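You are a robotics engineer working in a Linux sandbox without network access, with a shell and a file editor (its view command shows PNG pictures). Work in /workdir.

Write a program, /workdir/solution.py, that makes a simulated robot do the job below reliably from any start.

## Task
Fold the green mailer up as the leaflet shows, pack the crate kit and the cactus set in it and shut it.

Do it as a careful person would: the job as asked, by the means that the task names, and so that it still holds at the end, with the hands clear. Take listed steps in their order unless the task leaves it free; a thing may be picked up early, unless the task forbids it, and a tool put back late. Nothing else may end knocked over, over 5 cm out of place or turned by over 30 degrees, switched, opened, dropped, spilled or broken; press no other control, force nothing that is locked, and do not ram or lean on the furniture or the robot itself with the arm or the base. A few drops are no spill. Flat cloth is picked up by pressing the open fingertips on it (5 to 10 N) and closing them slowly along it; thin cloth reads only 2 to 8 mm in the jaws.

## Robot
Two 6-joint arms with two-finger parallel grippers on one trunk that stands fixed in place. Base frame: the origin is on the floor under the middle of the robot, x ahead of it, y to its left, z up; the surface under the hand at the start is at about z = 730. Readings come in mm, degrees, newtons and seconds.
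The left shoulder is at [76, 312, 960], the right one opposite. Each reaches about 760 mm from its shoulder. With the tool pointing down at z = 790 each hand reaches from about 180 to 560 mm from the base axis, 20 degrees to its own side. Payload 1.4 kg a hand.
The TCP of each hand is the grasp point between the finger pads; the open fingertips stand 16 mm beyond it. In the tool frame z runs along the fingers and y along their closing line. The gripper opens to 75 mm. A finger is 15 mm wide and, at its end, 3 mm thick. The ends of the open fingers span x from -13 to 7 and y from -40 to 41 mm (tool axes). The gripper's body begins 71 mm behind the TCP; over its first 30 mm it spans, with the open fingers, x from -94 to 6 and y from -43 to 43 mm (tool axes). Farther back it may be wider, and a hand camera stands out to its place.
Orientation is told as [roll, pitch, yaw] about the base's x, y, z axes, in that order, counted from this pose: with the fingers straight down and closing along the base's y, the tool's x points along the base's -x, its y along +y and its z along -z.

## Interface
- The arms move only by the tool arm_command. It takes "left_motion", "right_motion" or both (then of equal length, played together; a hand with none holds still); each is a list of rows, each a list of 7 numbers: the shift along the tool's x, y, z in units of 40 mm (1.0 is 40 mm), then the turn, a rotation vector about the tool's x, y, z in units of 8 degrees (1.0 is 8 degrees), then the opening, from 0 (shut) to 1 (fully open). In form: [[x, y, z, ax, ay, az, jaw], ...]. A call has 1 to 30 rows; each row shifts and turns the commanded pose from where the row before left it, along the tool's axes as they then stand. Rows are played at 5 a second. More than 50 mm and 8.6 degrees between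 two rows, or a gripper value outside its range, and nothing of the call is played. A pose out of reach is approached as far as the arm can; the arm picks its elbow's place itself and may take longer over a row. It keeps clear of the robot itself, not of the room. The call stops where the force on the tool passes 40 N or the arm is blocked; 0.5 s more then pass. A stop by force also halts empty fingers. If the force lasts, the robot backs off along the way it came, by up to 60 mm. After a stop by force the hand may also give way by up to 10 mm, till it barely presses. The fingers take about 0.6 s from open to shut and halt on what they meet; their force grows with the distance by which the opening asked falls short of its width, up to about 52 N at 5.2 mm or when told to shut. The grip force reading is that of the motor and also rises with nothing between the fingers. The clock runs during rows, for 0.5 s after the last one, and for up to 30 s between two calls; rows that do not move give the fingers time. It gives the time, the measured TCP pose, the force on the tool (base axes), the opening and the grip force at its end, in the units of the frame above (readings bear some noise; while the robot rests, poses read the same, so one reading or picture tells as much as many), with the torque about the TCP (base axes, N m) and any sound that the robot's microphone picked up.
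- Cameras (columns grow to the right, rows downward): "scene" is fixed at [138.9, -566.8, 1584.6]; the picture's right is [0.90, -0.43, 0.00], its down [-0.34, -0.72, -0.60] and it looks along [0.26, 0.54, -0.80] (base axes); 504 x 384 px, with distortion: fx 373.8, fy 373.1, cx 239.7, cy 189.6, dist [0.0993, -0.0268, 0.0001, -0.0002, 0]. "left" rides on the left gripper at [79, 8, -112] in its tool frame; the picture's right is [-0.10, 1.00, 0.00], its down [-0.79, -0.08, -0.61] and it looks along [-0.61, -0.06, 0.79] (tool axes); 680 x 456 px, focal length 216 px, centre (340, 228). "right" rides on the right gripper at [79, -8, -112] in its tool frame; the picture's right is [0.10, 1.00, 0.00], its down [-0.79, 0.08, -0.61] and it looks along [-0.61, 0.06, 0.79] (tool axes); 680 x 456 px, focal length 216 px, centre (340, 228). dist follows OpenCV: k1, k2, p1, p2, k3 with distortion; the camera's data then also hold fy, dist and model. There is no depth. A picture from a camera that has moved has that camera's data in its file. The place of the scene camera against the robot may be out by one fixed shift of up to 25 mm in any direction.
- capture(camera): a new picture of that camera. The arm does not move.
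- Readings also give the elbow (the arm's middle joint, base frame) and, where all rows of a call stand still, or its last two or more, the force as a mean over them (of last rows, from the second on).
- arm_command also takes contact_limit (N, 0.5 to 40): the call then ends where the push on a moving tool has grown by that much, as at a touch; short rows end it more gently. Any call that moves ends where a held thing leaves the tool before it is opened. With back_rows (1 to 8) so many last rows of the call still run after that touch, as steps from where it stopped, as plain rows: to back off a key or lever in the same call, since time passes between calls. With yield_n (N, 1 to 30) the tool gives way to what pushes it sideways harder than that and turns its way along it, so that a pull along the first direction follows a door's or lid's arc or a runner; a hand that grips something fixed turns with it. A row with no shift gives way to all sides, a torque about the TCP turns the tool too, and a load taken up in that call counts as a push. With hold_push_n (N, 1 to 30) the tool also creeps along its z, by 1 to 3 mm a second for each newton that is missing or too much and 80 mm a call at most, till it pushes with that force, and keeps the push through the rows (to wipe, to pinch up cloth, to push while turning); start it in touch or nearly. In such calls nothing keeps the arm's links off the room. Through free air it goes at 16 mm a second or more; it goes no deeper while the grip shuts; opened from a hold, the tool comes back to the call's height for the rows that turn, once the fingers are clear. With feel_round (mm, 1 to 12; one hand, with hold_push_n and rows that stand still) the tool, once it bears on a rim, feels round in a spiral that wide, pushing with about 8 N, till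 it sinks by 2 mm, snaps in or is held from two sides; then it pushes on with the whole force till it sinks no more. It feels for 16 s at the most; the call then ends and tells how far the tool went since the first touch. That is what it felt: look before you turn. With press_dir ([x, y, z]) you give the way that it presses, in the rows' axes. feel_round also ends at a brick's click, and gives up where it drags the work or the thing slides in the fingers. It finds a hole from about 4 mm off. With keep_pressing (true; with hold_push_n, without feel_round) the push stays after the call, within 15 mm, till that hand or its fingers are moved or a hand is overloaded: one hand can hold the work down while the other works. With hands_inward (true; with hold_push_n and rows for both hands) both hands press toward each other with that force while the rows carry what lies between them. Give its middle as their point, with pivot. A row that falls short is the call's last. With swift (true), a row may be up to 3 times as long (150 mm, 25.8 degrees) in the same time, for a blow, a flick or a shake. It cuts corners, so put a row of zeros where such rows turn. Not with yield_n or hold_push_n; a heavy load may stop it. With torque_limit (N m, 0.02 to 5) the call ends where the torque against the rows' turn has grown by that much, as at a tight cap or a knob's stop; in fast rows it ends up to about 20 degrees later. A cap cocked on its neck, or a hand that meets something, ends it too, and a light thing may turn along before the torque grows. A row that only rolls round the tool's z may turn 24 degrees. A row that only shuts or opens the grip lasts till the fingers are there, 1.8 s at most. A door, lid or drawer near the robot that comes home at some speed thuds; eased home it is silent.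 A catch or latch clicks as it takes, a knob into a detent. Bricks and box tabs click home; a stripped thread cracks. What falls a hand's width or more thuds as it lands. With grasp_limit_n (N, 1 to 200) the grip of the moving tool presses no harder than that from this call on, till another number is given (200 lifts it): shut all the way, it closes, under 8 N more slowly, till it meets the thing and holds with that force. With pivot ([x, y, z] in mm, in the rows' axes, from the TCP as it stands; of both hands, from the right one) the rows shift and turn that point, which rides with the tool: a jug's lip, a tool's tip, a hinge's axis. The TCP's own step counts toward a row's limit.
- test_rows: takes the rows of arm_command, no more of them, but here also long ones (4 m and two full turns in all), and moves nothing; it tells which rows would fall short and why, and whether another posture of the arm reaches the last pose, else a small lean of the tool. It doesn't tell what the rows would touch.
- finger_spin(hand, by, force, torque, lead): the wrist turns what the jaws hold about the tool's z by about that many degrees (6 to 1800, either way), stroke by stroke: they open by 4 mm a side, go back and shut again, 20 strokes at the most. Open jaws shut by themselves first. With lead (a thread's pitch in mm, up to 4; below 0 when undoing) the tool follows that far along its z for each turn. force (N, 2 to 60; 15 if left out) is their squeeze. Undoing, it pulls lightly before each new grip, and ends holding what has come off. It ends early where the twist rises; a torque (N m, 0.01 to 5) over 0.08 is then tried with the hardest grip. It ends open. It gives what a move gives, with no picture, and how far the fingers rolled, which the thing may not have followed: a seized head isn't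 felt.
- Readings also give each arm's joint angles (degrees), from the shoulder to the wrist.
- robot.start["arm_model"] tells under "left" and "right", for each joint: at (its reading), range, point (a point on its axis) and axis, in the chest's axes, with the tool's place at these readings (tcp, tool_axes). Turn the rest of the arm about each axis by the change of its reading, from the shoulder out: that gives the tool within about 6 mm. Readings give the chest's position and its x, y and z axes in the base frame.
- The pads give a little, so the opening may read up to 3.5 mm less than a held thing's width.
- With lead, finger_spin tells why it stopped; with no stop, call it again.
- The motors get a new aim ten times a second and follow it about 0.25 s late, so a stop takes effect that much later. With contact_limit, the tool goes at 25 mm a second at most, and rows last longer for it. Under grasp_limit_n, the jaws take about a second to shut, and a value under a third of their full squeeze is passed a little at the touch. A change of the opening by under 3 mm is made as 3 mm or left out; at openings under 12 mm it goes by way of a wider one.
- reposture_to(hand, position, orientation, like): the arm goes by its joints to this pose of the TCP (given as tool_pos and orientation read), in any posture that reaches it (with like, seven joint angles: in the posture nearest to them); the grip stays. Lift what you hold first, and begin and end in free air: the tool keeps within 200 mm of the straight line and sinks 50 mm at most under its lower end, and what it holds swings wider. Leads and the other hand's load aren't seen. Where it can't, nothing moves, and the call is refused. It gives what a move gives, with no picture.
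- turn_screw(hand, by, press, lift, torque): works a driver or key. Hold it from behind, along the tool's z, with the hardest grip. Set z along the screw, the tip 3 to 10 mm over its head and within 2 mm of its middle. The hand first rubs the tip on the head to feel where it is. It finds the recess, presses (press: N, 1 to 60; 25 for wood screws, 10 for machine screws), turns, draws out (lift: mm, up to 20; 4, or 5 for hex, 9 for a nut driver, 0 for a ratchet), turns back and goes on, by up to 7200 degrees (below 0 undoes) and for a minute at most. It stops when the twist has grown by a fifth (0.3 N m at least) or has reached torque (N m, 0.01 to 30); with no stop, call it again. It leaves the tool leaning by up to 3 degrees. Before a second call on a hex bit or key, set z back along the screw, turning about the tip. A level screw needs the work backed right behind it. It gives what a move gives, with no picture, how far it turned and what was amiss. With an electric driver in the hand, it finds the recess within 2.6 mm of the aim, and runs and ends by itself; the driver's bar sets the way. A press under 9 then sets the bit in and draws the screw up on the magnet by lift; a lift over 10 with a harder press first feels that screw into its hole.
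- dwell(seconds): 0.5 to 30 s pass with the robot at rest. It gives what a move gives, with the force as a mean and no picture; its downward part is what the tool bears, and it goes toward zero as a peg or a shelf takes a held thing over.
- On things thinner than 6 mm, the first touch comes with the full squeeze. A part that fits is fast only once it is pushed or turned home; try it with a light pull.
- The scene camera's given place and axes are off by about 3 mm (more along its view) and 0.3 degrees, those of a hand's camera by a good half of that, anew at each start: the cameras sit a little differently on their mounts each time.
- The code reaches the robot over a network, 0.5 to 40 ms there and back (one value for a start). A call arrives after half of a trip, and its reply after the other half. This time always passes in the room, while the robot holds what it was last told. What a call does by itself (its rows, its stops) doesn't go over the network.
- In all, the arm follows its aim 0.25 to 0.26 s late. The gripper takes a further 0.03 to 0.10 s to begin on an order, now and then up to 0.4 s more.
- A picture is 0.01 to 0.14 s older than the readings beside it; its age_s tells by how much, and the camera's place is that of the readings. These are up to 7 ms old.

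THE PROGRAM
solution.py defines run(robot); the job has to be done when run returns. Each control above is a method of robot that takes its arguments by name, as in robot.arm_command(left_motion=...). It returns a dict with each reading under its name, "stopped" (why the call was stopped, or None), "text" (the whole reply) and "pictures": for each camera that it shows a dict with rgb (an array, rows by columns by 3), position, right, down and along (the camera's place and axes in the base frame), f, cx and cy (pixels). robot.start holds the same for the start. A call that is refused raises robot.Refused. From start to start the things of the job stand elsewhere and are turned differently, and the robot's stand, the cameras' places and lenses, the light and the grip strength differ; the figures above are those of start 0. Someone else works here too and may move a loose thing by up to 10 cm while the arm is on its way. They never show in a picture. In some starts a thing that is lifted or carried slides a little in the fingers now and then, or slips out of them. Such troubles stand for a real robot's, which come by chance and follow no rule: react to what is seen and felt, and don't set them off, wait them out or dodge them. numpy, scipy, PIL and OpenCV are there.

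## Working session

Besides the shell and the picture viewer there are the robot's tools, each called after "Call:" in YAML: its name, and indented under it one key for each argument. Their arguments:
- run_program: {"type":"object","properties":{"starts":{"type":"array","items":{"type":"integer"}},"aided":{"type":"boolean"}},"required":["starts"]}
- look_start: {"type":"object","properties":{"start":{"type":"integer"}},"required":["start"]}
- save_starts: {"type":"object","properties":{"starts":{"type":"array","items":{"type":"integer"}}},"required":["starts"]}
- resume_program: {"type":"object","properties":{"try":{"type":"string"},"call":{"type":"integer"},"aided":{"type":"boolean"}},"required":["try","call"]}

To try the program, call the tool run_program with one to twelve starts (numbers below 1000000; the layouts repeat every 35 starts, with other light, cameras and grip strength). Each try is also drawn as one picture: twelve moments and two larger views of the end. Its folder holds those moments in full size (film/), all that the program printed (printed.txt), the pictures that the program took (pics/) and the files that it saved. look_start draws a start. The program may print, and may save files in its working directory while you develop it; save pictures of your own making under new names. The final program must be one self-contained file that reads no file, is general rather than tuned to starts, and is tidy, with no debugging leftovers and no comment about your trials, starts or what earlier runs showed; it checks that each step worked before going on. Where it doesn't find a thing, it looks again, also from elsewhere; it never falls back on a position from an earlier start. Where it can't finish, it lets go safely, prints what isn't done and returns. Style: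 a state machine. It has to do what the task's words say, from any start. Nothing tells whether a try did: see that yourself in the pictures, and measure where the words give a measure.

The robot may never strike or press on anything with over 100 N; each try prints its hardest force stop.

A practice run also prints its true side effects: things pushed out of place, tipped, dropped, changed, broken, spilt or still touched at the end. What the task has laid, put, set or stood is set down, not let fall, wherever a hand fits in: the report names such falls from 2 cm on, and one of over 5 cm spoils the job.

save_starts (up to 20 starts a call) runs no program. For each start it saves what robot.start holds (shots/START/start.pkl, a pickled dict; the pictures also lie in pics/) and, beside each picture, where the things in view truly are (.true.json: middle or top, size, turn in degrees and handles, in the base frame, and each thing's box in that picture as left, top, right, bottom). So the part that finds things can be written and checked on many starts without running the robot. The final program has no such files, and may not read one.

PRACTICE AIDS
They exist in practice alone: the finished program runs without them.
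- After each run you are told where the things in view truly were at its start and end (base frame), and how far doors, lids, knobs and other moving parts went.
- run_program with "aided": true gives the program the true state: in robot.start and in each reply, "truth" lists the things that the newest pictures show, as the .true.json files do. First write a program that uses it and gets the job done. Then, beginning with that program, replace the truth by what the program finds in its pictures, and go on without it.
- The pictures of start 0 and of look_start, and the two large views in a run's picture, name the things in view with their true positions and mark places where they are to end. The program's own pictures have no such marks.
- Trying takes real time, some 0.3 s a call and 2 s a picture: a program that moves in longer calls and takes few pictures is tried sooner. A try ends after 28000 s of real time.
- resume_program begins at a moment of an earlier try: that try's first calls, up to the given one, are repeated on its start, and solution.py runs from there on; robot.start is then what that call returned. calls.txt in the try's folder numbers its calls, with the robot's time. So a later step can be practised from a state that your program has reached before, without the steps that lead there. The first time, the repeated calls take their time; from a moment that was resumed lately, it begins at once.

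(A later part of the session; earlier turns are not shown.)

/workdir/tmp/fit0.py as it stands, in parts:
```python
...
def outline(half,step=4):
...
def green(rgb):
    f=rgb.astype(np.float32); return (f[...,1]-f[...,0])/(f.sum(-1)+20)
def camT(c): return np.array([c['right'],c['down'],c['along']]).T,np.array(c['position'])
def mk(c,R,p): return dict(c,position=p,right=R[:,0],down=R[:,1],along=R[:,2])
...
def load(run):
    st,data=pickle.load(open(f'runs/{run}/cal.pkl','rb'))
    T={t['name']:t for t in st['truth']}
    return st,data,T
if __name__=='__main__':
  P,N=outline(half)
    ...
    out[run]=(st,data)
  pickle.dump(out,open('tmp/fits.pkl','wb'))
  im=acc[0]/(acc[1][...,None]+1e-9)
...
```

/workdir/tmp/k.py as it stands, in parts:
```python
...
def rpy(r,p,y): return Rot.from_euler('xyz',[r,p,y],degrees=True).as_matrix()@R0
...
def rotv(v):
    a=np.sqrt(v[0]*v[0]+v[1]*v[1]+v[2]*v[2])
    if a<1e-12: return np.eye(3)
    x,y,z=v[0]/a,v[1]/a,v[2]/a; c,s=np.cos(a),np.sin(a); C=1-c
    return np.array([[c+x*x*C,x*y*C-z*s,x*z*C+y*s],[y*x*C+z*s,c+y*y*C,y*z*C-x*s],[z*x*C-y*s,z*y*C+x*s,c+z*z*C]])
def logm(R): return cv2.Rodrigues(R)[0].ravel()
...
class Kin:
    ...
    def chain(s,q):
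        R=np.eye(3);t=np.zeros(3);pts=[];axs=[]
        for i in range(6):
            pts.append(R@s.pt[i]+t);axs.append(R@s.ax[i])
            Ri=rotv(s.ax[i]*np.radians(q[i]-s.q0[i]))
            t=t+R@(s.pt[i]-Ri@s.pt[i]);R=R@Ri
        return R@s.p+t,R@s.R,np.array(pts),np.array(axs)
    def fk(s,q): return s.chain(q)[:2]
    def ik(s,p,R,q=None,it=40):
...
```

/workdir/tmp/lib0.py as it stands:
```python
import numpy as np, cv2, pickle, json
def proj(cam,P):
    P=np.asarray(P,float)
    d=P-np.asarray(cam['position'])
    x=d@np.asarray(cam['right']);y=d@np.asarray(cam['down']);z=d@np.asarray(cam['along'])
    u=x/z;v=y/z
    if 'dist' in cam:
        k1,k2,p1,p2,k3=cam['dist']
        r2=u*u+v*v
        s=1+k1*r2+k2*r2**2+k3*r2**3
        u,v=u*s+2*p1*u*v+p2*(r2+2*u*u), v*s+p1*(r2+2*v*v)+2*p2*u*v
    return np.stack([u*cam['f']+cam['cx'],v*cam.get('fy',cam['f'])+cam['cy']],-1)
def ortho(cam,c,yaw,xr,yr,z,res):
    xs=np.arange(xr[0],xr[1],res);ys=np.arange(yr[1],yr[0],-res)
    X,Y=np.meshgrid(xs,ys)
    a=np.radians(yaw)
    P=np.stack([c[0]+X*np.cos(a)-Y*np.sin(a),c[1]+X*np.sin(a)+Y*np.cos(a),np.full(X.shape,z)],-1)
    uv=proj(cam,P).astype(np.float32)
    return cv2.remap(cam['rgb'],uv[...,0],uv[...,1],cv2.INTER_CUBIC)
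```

View /workdir/tmp/avg.png

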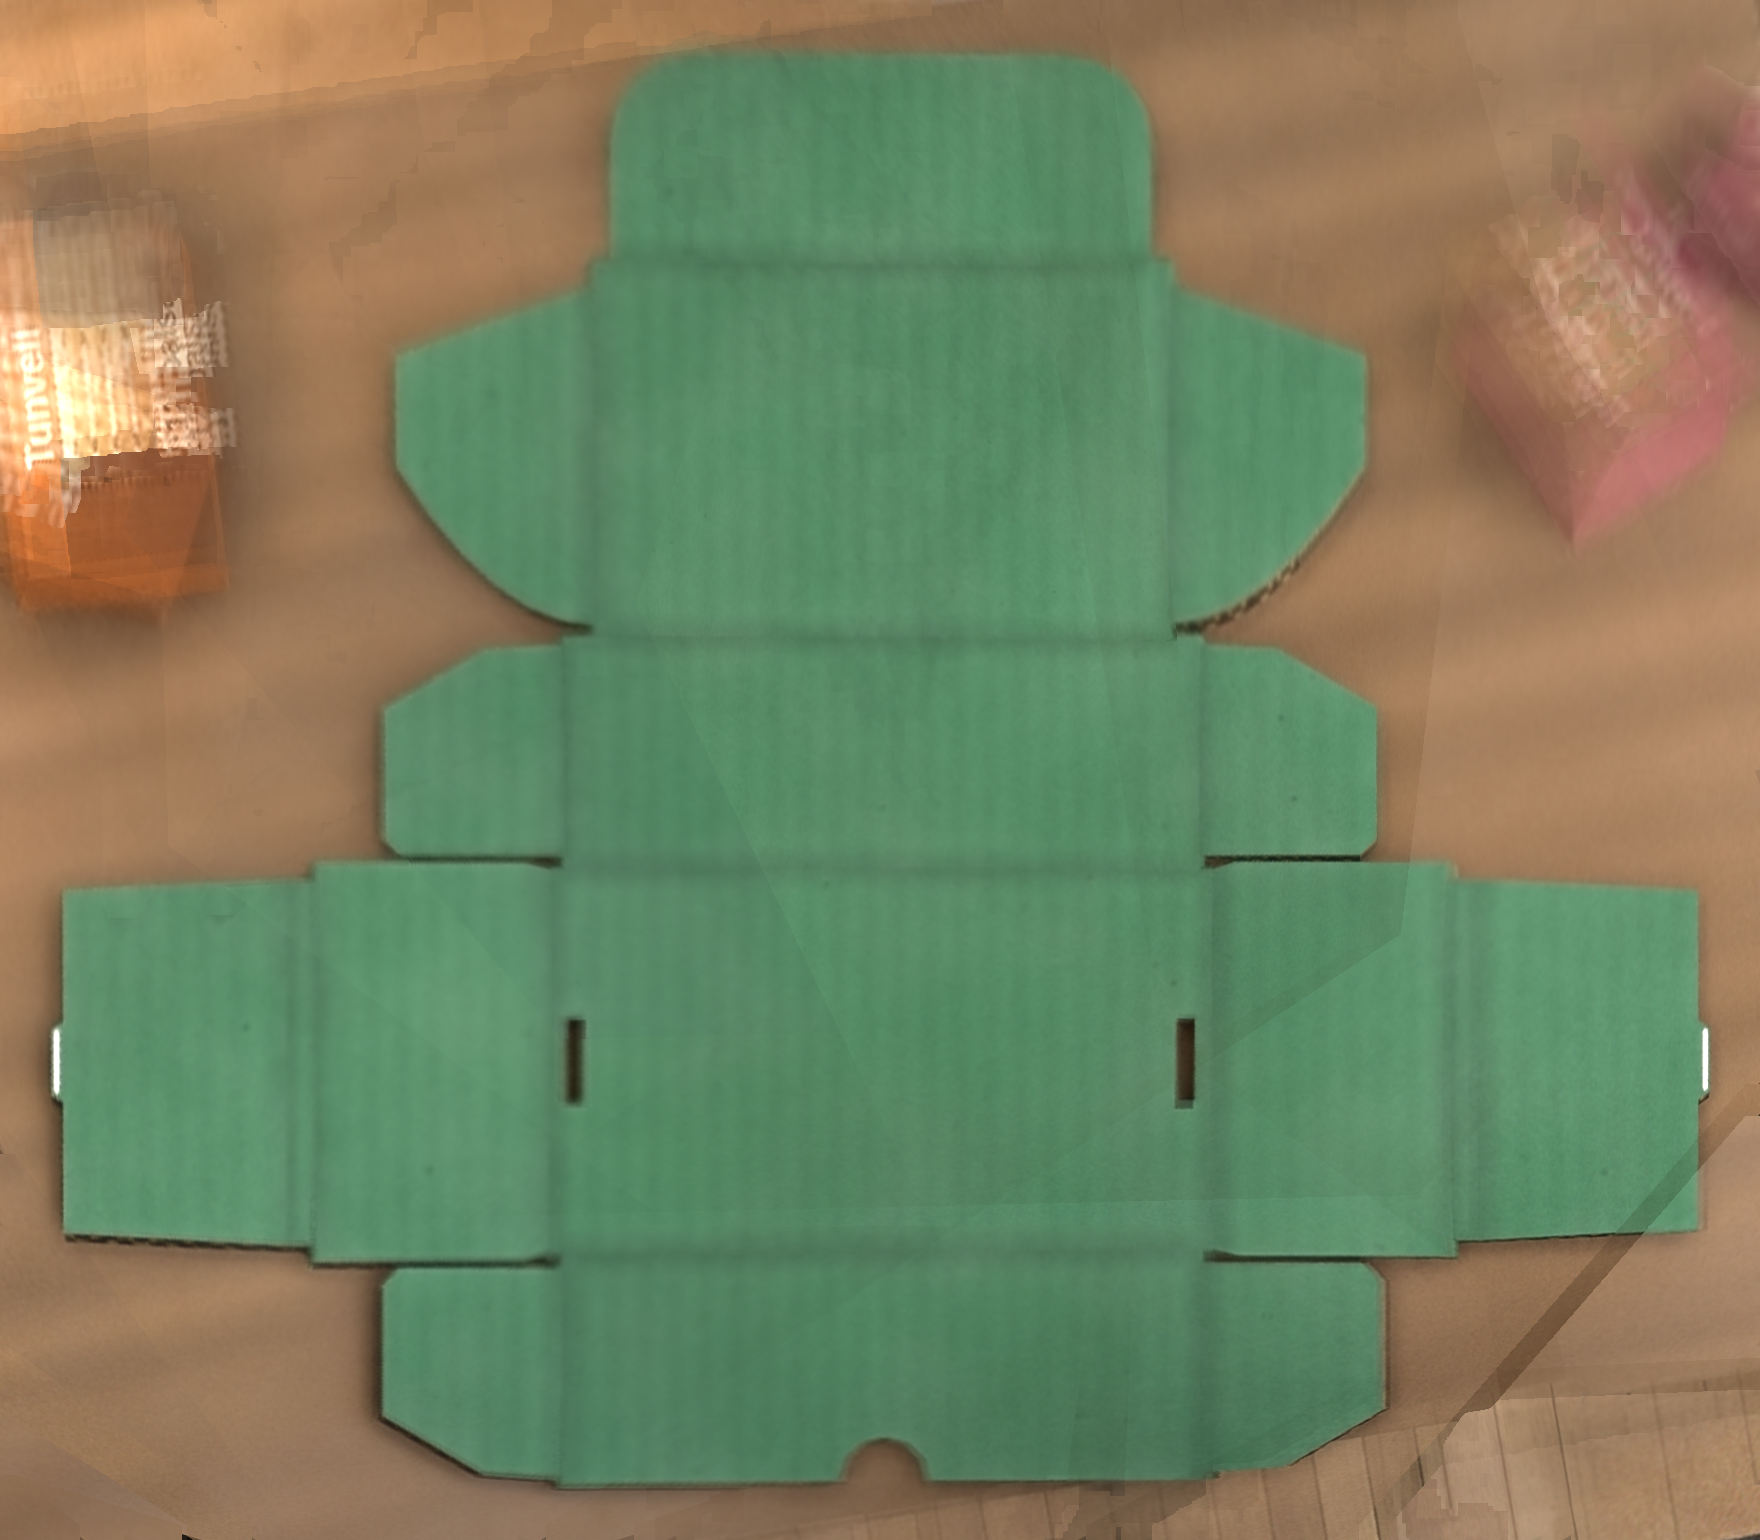

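```bash
cd /workdir; cat > tmp/fit1.py <<'E'
import sys; sys.path.insert(0,'tmp')
from k import *
from lib0 import proj
from fit0 import outline,green,camT,mk
from scipy.optimize import least_squares
half=[(12,-105.3),(80,-105.3),None,(81,-103),(100,-102.5),(124.5,-87),(124.5,-55.5),None,(128,-49.2),(141.3,-49.2),None,(143,-44.7),(204.6,-42.5),(204.6,-12),None,(204.6,12),(204.6,42.5),(143,44.7),None,(141.3,49.2),(128,49.2),None,(124.5,55.5),(124.5,87),(100,102.5),(88,103),None,(90,114),(105,127),(121,148.2),(121,176.2),(74,192),None,(67.7,203),(67.7,232),None,(48,251.6),(0,251.6)]
def meas(c,G,R,p,P,N,rad):
    Q=P.copy(); Q[:,2]=3
    cc=mk(c,R,p);uv=proj(cc,Q);T=np.c_[-N[:,1],N[:,0],N[:,2]]
    t=proj(cc,Q+T)-uv;n=np.c_[t[:,1],-t[:,0]];n/=np.linalg.norm(n,axis=1)[:,None]
    sc1=((proj(cc,Q+N)-uv)*n).sum(1)
    n*=np.sign(sc1)[:,None]
    s=np.arange(-rad-3,rad+3.01,0.5)
    S=(uv[:,None]+s[None,:,None]*n[:,None]).astype(np.float32)
    g=cv2.remap(G,S[...,0],S[...,1],cv2.INTER_LINEAR,borderValue=0)
    rg=cv2.remap(GR(c),S[...,0],S[...,1],cv2.INTER_LINEAR,borderValue=0)
    a=g[:,:-12];bb=g[:,12:]
    sc=np.where((a>0.09)&(bb<-0.04),g[:,4:-8]-g[:,8:-4],0)
    k=sc.argmax(1);ok=(sc.max(1)>0.04)&((Q-p)@R[:,2]>20)
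    i=np.arange(len(k))
    W=rg[i[:,None],k[:,None]+np.arange(13)]
    fr=(W-W[:,-1:])/(W[:,:1]-W[:,-1:]+1e-6)
    off=s[k]+0.5*(np.clip(fr,0,1).sum(1)-.5)
    return Q,uv+off[:,None]*n,n,ok,off/np.abs(sc1),np.abs(sc1)
def GR(c):
    f=c['rgb'].astype(np.float32);return f[...,1]-f[...,0]*0.85
def fit(c,R,p,P,N,rads=(8,4,3)):
    G=cv2.GaussianBlur(green(c['rgb']),(0,0),0.7)
    for rad in rads:
        Q,tg,n,ok,_,_=meas(c,G,R,p,P,N,rad)
        f=lambda x:((proj(mk(c,rotv(x[3:]/200)@R,p+x[:3]),Q[ok])-tg[ok])*n[ok]).sum(1)
        r=least_squares(lambda x:np.r_[f(x),x*0.02],np.zeros(6),loss='cauchy',f_scale=max(.5,rad/6))
        R=rotv(r.x[3:]/200)@R;p=p+r.x[:3]
    Q,tg,n,ok,mm,sc=meas(c,G,R,p,P,N,3)
    return R,p,ok,mm,sc
if __name__=='__main__':
  out=pickle.load(open('tmp/fits.pkl','rb'))
  P,N=outline(half)
  P0=P.copy()
  for it in range(5):
    num=np.zeros(len(P));den=num*0;rs=[]
    for run,(st,data) in out.items():
        for d in data:
            R,p,ok,mm,sc=fit(d['cam'],*d['fit'][:2],P,N)
            d['fit']=(R,p,ok.sum(),np.median(np.abs(mm*sc)[ok]));rs.append(d['fit'][3])
            w=ok*sc**2/(1+(mm*sc/1.5)**4);num+=w*mm;den+=w
    dl=(num[::2]+num[1::2])/(den[::2]+den[1::2]+1e-6)
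    P=P+N*np.repeat(dl,2)[:,None]
    m=(P0[:,0]>204.5);P[:,:2]*=204.6/P[m,0].mean()
    print(np.mean(rs))
  pickle.dump(out,open('tmp/fits1.pkl','wb'))
  print(' '.join(f'{a:.1f},{b:.1f}' for a,b in P[::2,:2]))
E
python3 tmp/fit1.py
```

```text
0.22555553168058395
0.1620447039604187
0.13876892253756523
0.12233979254961014
0.11320688389241695
14.1,-106.1 18.1,-106.2 22.1,-106.1 26.1,-106.1 30.1,-106.1 34.2,-106.2 38.2,-106.1 42.2,-106.1 46.2,-106.2 50.2,-106.1 54.2,-106.1 58.3,-106.1 62.3,-106.1 66.3,-106.1 70.3,-106.1 74.3,-106.1 78.4,-106.0 83.8,-103.9 88.5,-103.6 93.3,-103.2 98.1,-102.8 102.0,-101.5 105.6,-99.4 109.2,-97.3 112.8,-95.2 116.4,-93.1 120.0,-91.0 123.5,-88.9 125.0,-85.1 125.0,-80.6 125.0,-76.1 125.0,-71.6 125.0,-67.1 125.0,-62.5 125.0,-58.0 130.8,-49.7 135.3,-49.7 139.7,-49.6 145.7,-45.5 149.9,-45.3 154.0,-45.2 158.1,-44.9 162.2,-44.7 166.4,-44.5 170.5,-44.3 174.6,-44.1 178.7,-43.8 182.8,-43.6 187.0,-43.4 191.1,-43.2 195.2,-42.9 199.3,-42.7 203.5,-42.4 204.7,-40.5 204.6,-36.1 204.6,-31.8 204.7,-27.4 204.7,-23.0 204.6,-18.6 204.6,-14.2 204.6,14.2 204.6,18.6 204.6,23.0 204.6,27.4 204.5,31.8 204.6,36.1 204.5,40.5 203.5,43.0 199.4,43.4 195.2,43.7 191.1,43.9 187.0,44.1 182.9,44.3 178.8,44.5 174.6,44.7 170.5,44.9 166.4,45.1 162.3,45.3 158.1,45.5 154.0,45.7 149.9,45.9 145.8,45.9 139.7,50.2 135.3,50.3 130.8,50.3 124.7,58.0 124.8,62.5 124.8,67.1 124.8,71.6 124.8,76.1 124.8,80.6 124.7,85.1 123.8,89.2 120.3,91.5 116.7,93.6 113.1,95.7 109.5,97.8 105.9,99.9 102.3,102.0 98.5,103.6 94.5,103.8 90.4,104.1 92.1,116.4 96.1,119.3 99.9,122.6 103.5,126.0 106.7,129.5 109.5,132.9 112.3,136.3 115.0,139.9 117.5,143.6 119.9,147.4 121.2,150.9 121.3,154.9 121.3,158.9 121.3,162.9 121.3,167.0 121.3,171.0 121.2,175.0 119.5,177.4 115.6,178.9 111.7,180.3 107.8,181.7 103.9,183.1 100.0,184.5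 96.1,185.9 92.1,187.2 88.2,188.6 84.3,190.0 80.4,191.4 76.5,192.7 67.5,206.0 67.6,210.2 67.6,214.3 67.6,218.5 67.6,222.7 67.6,226.8 67.4,231.0 46.2,252.4 42.2,252.6 38.2,252.5 34.2,252.6 30.1,252.6 26.1,252.6 22.1,252.6 18.1,252.6 14.1,252.6 10.0,252.6 6.0,252.6 2.0,252.6
```

```bash
cd /workdir; cat > tmp/fit2.py <<'E'
import sys; sys.path.insert(0,'tmp')
from k import *
from fit0 import camT
from scipy.optimize import least_squares
np.set_printoptions(precision=2,suppress=True,linewidth=200)
out=pickle.load(open('tmp/fits1.pkl','rb'))
def gtorque(K,q):
    p,R,pts,axs=K.chain(q)
    cm=[(pts[1]+pts[2])/2,(pts[2]+pts[3])/2,pts[4],p-R[:,2]*110-R[:,0]*40]; m=[1.3,1.0,.8,.7]; first=[1,2,3,5]
    t=np.zeros(6)
    for c,mm,f in zip(cm,m,first):
        for j in range(f+1): t[j]+=np.cross(c-pts[j],[0,0,-9.8*mm])@axs[j]/1000
    return t
for run,c0,yaw in (('004_start0',[398,28,730],-101.7),('004_start19',[299,-12,730],-99.4)):
    st,data=out[run]
    K={h:Kin(st,h) for h in('left','right')}
    prev={}
    for d in data:
        h=d['h'];q=np.array(d['read'][h+'_joint angles'])[J];d['q']=q
        p=np.array(d['read'][h+'_tool_pos']);R=rpy(*d['read'][h+'_orientation'])
        d['q']=K[h].ik(p,R,q)[0]
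        qc=K[h].ik(*d['cmd'],q)[0];d['dir']=np.sign(q-prev.get(h,K[h].q0));prev[h]=q;d['lag']=qc-q
        Rc,pc=camT(d['cam']);d['mount']=(R.T@Rc,R.T@(pc-p));d['g']=gtorque(K[h],q)
    for h in K: print(h,'lag',np.mean([d['lag']*d['dir'] for d in data if d['h']==h],0),np.std([d['lag']*d['dir'] for d in data if d['h']==h],0),'bias',np.mean([d['lag'] for d in data if d['h']==h],0))
    for mode in ('off','off+mount','off+mount+g','off+mount+g+dir','off+mount+g+sg'):
        def res(x,raw=False):
            Rb=rotv([0,0,np.radians(yaw+x[2])]);c=np.array(c0)+[x[0],x[1],0];r=[]
            for d in data:
                o=3+(d['h']=='right')*24;y=x[o:o+24]
                q=d['q']+y[:6]+('g' in mode)*y[12:18]*d['g']+('dir' in mode)*y[18:24]*d['dir']+('sg' in mode)*y[18:24]*np.tanh(d['g']/.03)
                p,R=K[d['h']].fk(q)
                Rm,pm=d['mount']
                if 'mount' in mode: Rm=rotv(np.radians(y[9:12]))@Rm;pm=pm+y[6:9]
                Rt=Rb@d['fit'][0]@Rm.T; pt=Rb@d['fit'][1]+c-Rt@pm
                r.append(np.r_[pt-p,np.degrees(logm(Rt@R.T))*3])
            r=np.array(r)
            if raw: return r
            pri=np.r_[[1]*3,np.tile(np.r_[[2]*6,[1.5]*3,[.2]*3,[.5]*6,[.5]*6],2)]
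            return np.r_[r.ravel(),x/pri*.7]
        s=least_squares(res,np.zeros(51),loss='soft_l1');r=res(s.x,True)
        print(mode,'rms',r.std(0)/[1,1,1,3,3,3],'med',np.median(np.abs(r),0)/[1,1,1,3,3,3])
        if 'g' in mode: print('   ',s.x[:3],'\n   ',s.x[3:27],'\n   ',s.x[27:])
E
python3 tmp/fit2.py
```

```text
left lag [0.24 0.71 0.44 0.2  0.39 0.24] [0.13 0.25 0.31 0.29 0.15 0.15] bias [-0.06  0.01  0.05  0.01 -0.12  0.1 ]
right lag [0.19 0.59 0.23 0.26 0.28 0.39] [0.15 0.53 0.72 0.43 0.13 0.13] bias [ 0.06 -0.15  0.13 -0.1   0.05 -0.14]
off rms [1.45 1.54 1.53 0.36 0.14 0.2 ] med [0.82 0.76 1.15 0.24 0.1  0.15]
off+mount rms [1.11 1.03 1.07 0.29 0.15 0.21] med [0.77 0.79 0.52 0.17 0.08 0.14]
off+mount+g rms [0.96 1.06 1.01 0.26 0.14 0.2 ] med [0.47 0.7  0.55 0.15 0.07 0.13]
    [-0.42  9.43  1.85] 
    [-1.78  0.07 -0.58  1.88  0.47 -0.6   1.51 -0.01  0.7  -0.12 -0.08  0.01 -0.    0.01  0.13  0.43  0.44  0.01  0.   -0.   -0.    0.    0.   -0.  ] 
    [ 1.74 -1.06  0.42 -3.26  0.58 -1.89 -0.92  2.5  -1.31 -0.15  0.04 -0.08  0.    0.05  0.1   0.5   0.18  0.02  0.    0.    0.    0.    0.    0.  ]
off+mount+g+dir rms [0.57 0.51 0.95 0.25 0.12 0.17] med [0.36 0.33 0.38 0.15 0.08 0.12]
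    [ 0.37 10.39  1.92] 
    [-1.95  0.41 -0.83  1.93  0.44 -0.67  1.78  0.07 -0.18 -0.11 -0.15  0.01 -0.    0.    0.14  0.36  0.19 -0.02 -0.15 -0.07 -0.04 -0.01 -0.12 -0.05] 
    [ 1.85 -0.3   0.37 -3.12  0.61 -1.84 -1.05  2.24 -1.97 -0.16 -0.   -0.07  0.    0.01  0.02  0.45  0.24  0.   -0.18  0.06 -0.   -0.02 -0.02  0.04]
off+mount+g+sg rms [0.95 1.04 1.02 0.26 0.14 0.2 ] med [0.48 0.77 0.54 0.14 0.08 0.13]
    [-0.57  9.36  1.83] 
    [-1.77  0.   -0.5   1.81  0.46 -0.59  1.49 -0.01  0.88 -0.12 -0.1   0.01 -0.    0.01  0.12  0.46  0.12  0.    0.    0.   -0.03  0.1   0.09  0.09] 
    [ 1.74 -1.12  0.49 -3.13  0.58 -1.87 -0.91  2.45 -1.06 -0.14  0.03 -0.08 -0.    0.06  0.09  0.53 -0.13  0.   -0.   -0.07  0.03 -0.13  0.09  0.11]
left lag [0.19 0.54 0.29 0.29 0.39 0.34] [0.13 0.35 0.3  0.25 0.15 0.19] bias [ 0.02 -0.28  0.13  0.01 -0.02  0.13]
right lag [0.18 0.62 0.38 0.18 0.25 0.32] [0.19 0.26 0.37 0.21 0.29 0.14] bias [-0.06 -0.   -0.21  0.17 -0.08 -0.  ]
off rms [1.2  1.42 1.36 0.31 0.13 0.24] med [0.87 0.86 1.08 0.21 0.1  0.22]
off+mount rms [1.11 0.89 1.21 0.28 0.15 0.23] med [0.64 0.47 0.88 0.18 0.12 0.18]
off+mount+g rms [1.   0.9  1.11 0.26 0.16 0.23] med [0.62 0.55 0.88 0.16 0.13 0.2 ]
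    [-0.73 -6.24 -1.11] 
    [ 1.06 -0.34 -0.02 -1.91  0.06  0.85 -1.22 -0.19 -0.66 -0.25 -0.19 -0.01  0.    0.02  0.13  0.13  0.18 -0.03  0.    0.    0.    0.    0.    0.  ] 
    [-0.69 -0.69  1.12 -0.1   2.04 -0.42  0.48  1.46 -1.05 -0.03  0.07 -0.05 -0.    0.06  0.01  0.35  0.09  0.03  0.    0.    0.    0.    0.    0.  ]
off+mount+g+dir rms [0.7  0.54 1.07 0.26 0.16 0.23] med [0.49 0.38 0.97 0.15 0.11 0.21]
    [-0.4  -5.53 -1.04] 
    [ 0.98 -0.28  0.09 -1.98  0.09  0.83 -1.19 -0.18 -1.15 -0.21 -0.22 -0.01  0.    0.02  0.12  0.14  0.08 -0.04 -0.05 -0.02 -0.02  0.03 -0.05 -0.02] 
    [-0.58 -0.23  0.77  0.01  2.09 -0.37  0.03  1.17 -1.08 -0.06  0.03 -0.04 -0.    0.02  0.05  0.26 -0.    0.   -0.22  0.09  0.03  0.01 -0.05  0.03]
off+mount+g+sg rms [0.97 0.86 1.11 0.26 0.16 0.23] med [0.55 0.5  0.87 0.16 0.12 0.16]
    [-0.85 -6.51 -1.15] 
    [ 1.11 -0.31 -0.05 -1.87  0.06  0.83 -1.29 -0.19 -0.72 -0.25 -0.16 -0.01 -0.    0.02  0.14  0.12  0.18 -0.01  0.   -0.02 -0.   -0.1   0.   -0.3 ] 
    [-0.7  -0.81  1.12 -0.08  2.04 -0.4   0.46  1.37 -0.81 -0.02  0.05 -0.05 -0.    0.07  0.01  0.4  -0.29  0.01 -0.   -0.05  0.07  0.    0.11  0.24]
```

```bash
cd /workdir
python3 - <<'E'
import sys; sys.path.insert(0,'tmp')
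from k import *
np.set_printoptions(precision=2,suppress=True,linewidth=200)
out=pickle.load(open('tmp/fits1.pkl','rb'))
A=[];B=[]
for run,(st,data) in out.items():
    K={h:Kin(st,h) for h in('left','right')}
    for d in data:
        h=d['h'];q=np.array(d['read'][h+'_joint angles'])[J]
        q=K[h].ik(np.array(d['read'][h+'_tool_pos']),rpy(*d['read'][h+'_orientation']),q)[0]
        qc=K[h].ik(*d['cmd'],q)[0]
        p,R,pts,axs=K[h].chain(q)
        tau=np.cross(axs,p-pts)@d['read'][h+'_wrist_force']/1000+axs@d['read'][h+'_ft_torque']
        A.append(np.radians(qc-q));B.append(tau)
A=np.array(A);B=np.array(B)
print(-(A*B).sum(0)/(A*A).sum(0),[round(np.corrcoef(A[:,j],B[:,j])[0,1],2) for j in range(6)],np.abs(B).mean(0))
E
ls -la --time-style=full-iso runs/004_start0 runs/004_start19 | cut -c30-
```

```text
[  5.2  -12.25  51.01 -22.49   1.56   5.67] [np.float64(-0.07), np.float64(0.44), np.float64(-0.58), np.float64(0.23), np.float64(-0.07), np.float64(-0.39)] [0.23 0.32 0.79 0.56 0.1  0.07]


4096 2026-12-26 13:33:16.258107291 +0000 .
4096 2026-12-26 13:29:47.686098494 +0000 ..
3320 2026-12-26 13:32:39.306105732 +0000 cal.pkl
1850 1970-01-01 00:00:00.000000000 +0000 calls.txt
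4096 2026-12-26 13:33:16.246107290 +0000 film
4436 1970-01-01 00:00:00.000000000 +0000 film.png
4096 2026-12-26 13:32:39.276278277 +0000 pics
7180 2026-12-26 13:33:05.770457817 +0000 printed.txt
5316 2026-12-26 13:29:47.692422241 +0000 solution.py



4096 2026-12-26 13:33:20.234107459 +0000 .
4096 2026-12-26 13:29:47.686098494 +0000 ..
4985 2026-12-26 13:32:40.290105774 +0000 cal.pkl
1852 1970-01-01 00:00:00.000000000 +0000 calls.txt
4096 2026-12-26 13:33:20.222107458 +0000 film
2068 1970-01-01 00:00:00.000000000 +0000 film.png
4096 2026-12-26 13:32:40.262473152 +0000 pics
7190 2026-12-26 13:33:09.242773891 +0000 printed.txt
5316 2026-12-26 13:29:47.513567283 +0000 solution.py
```

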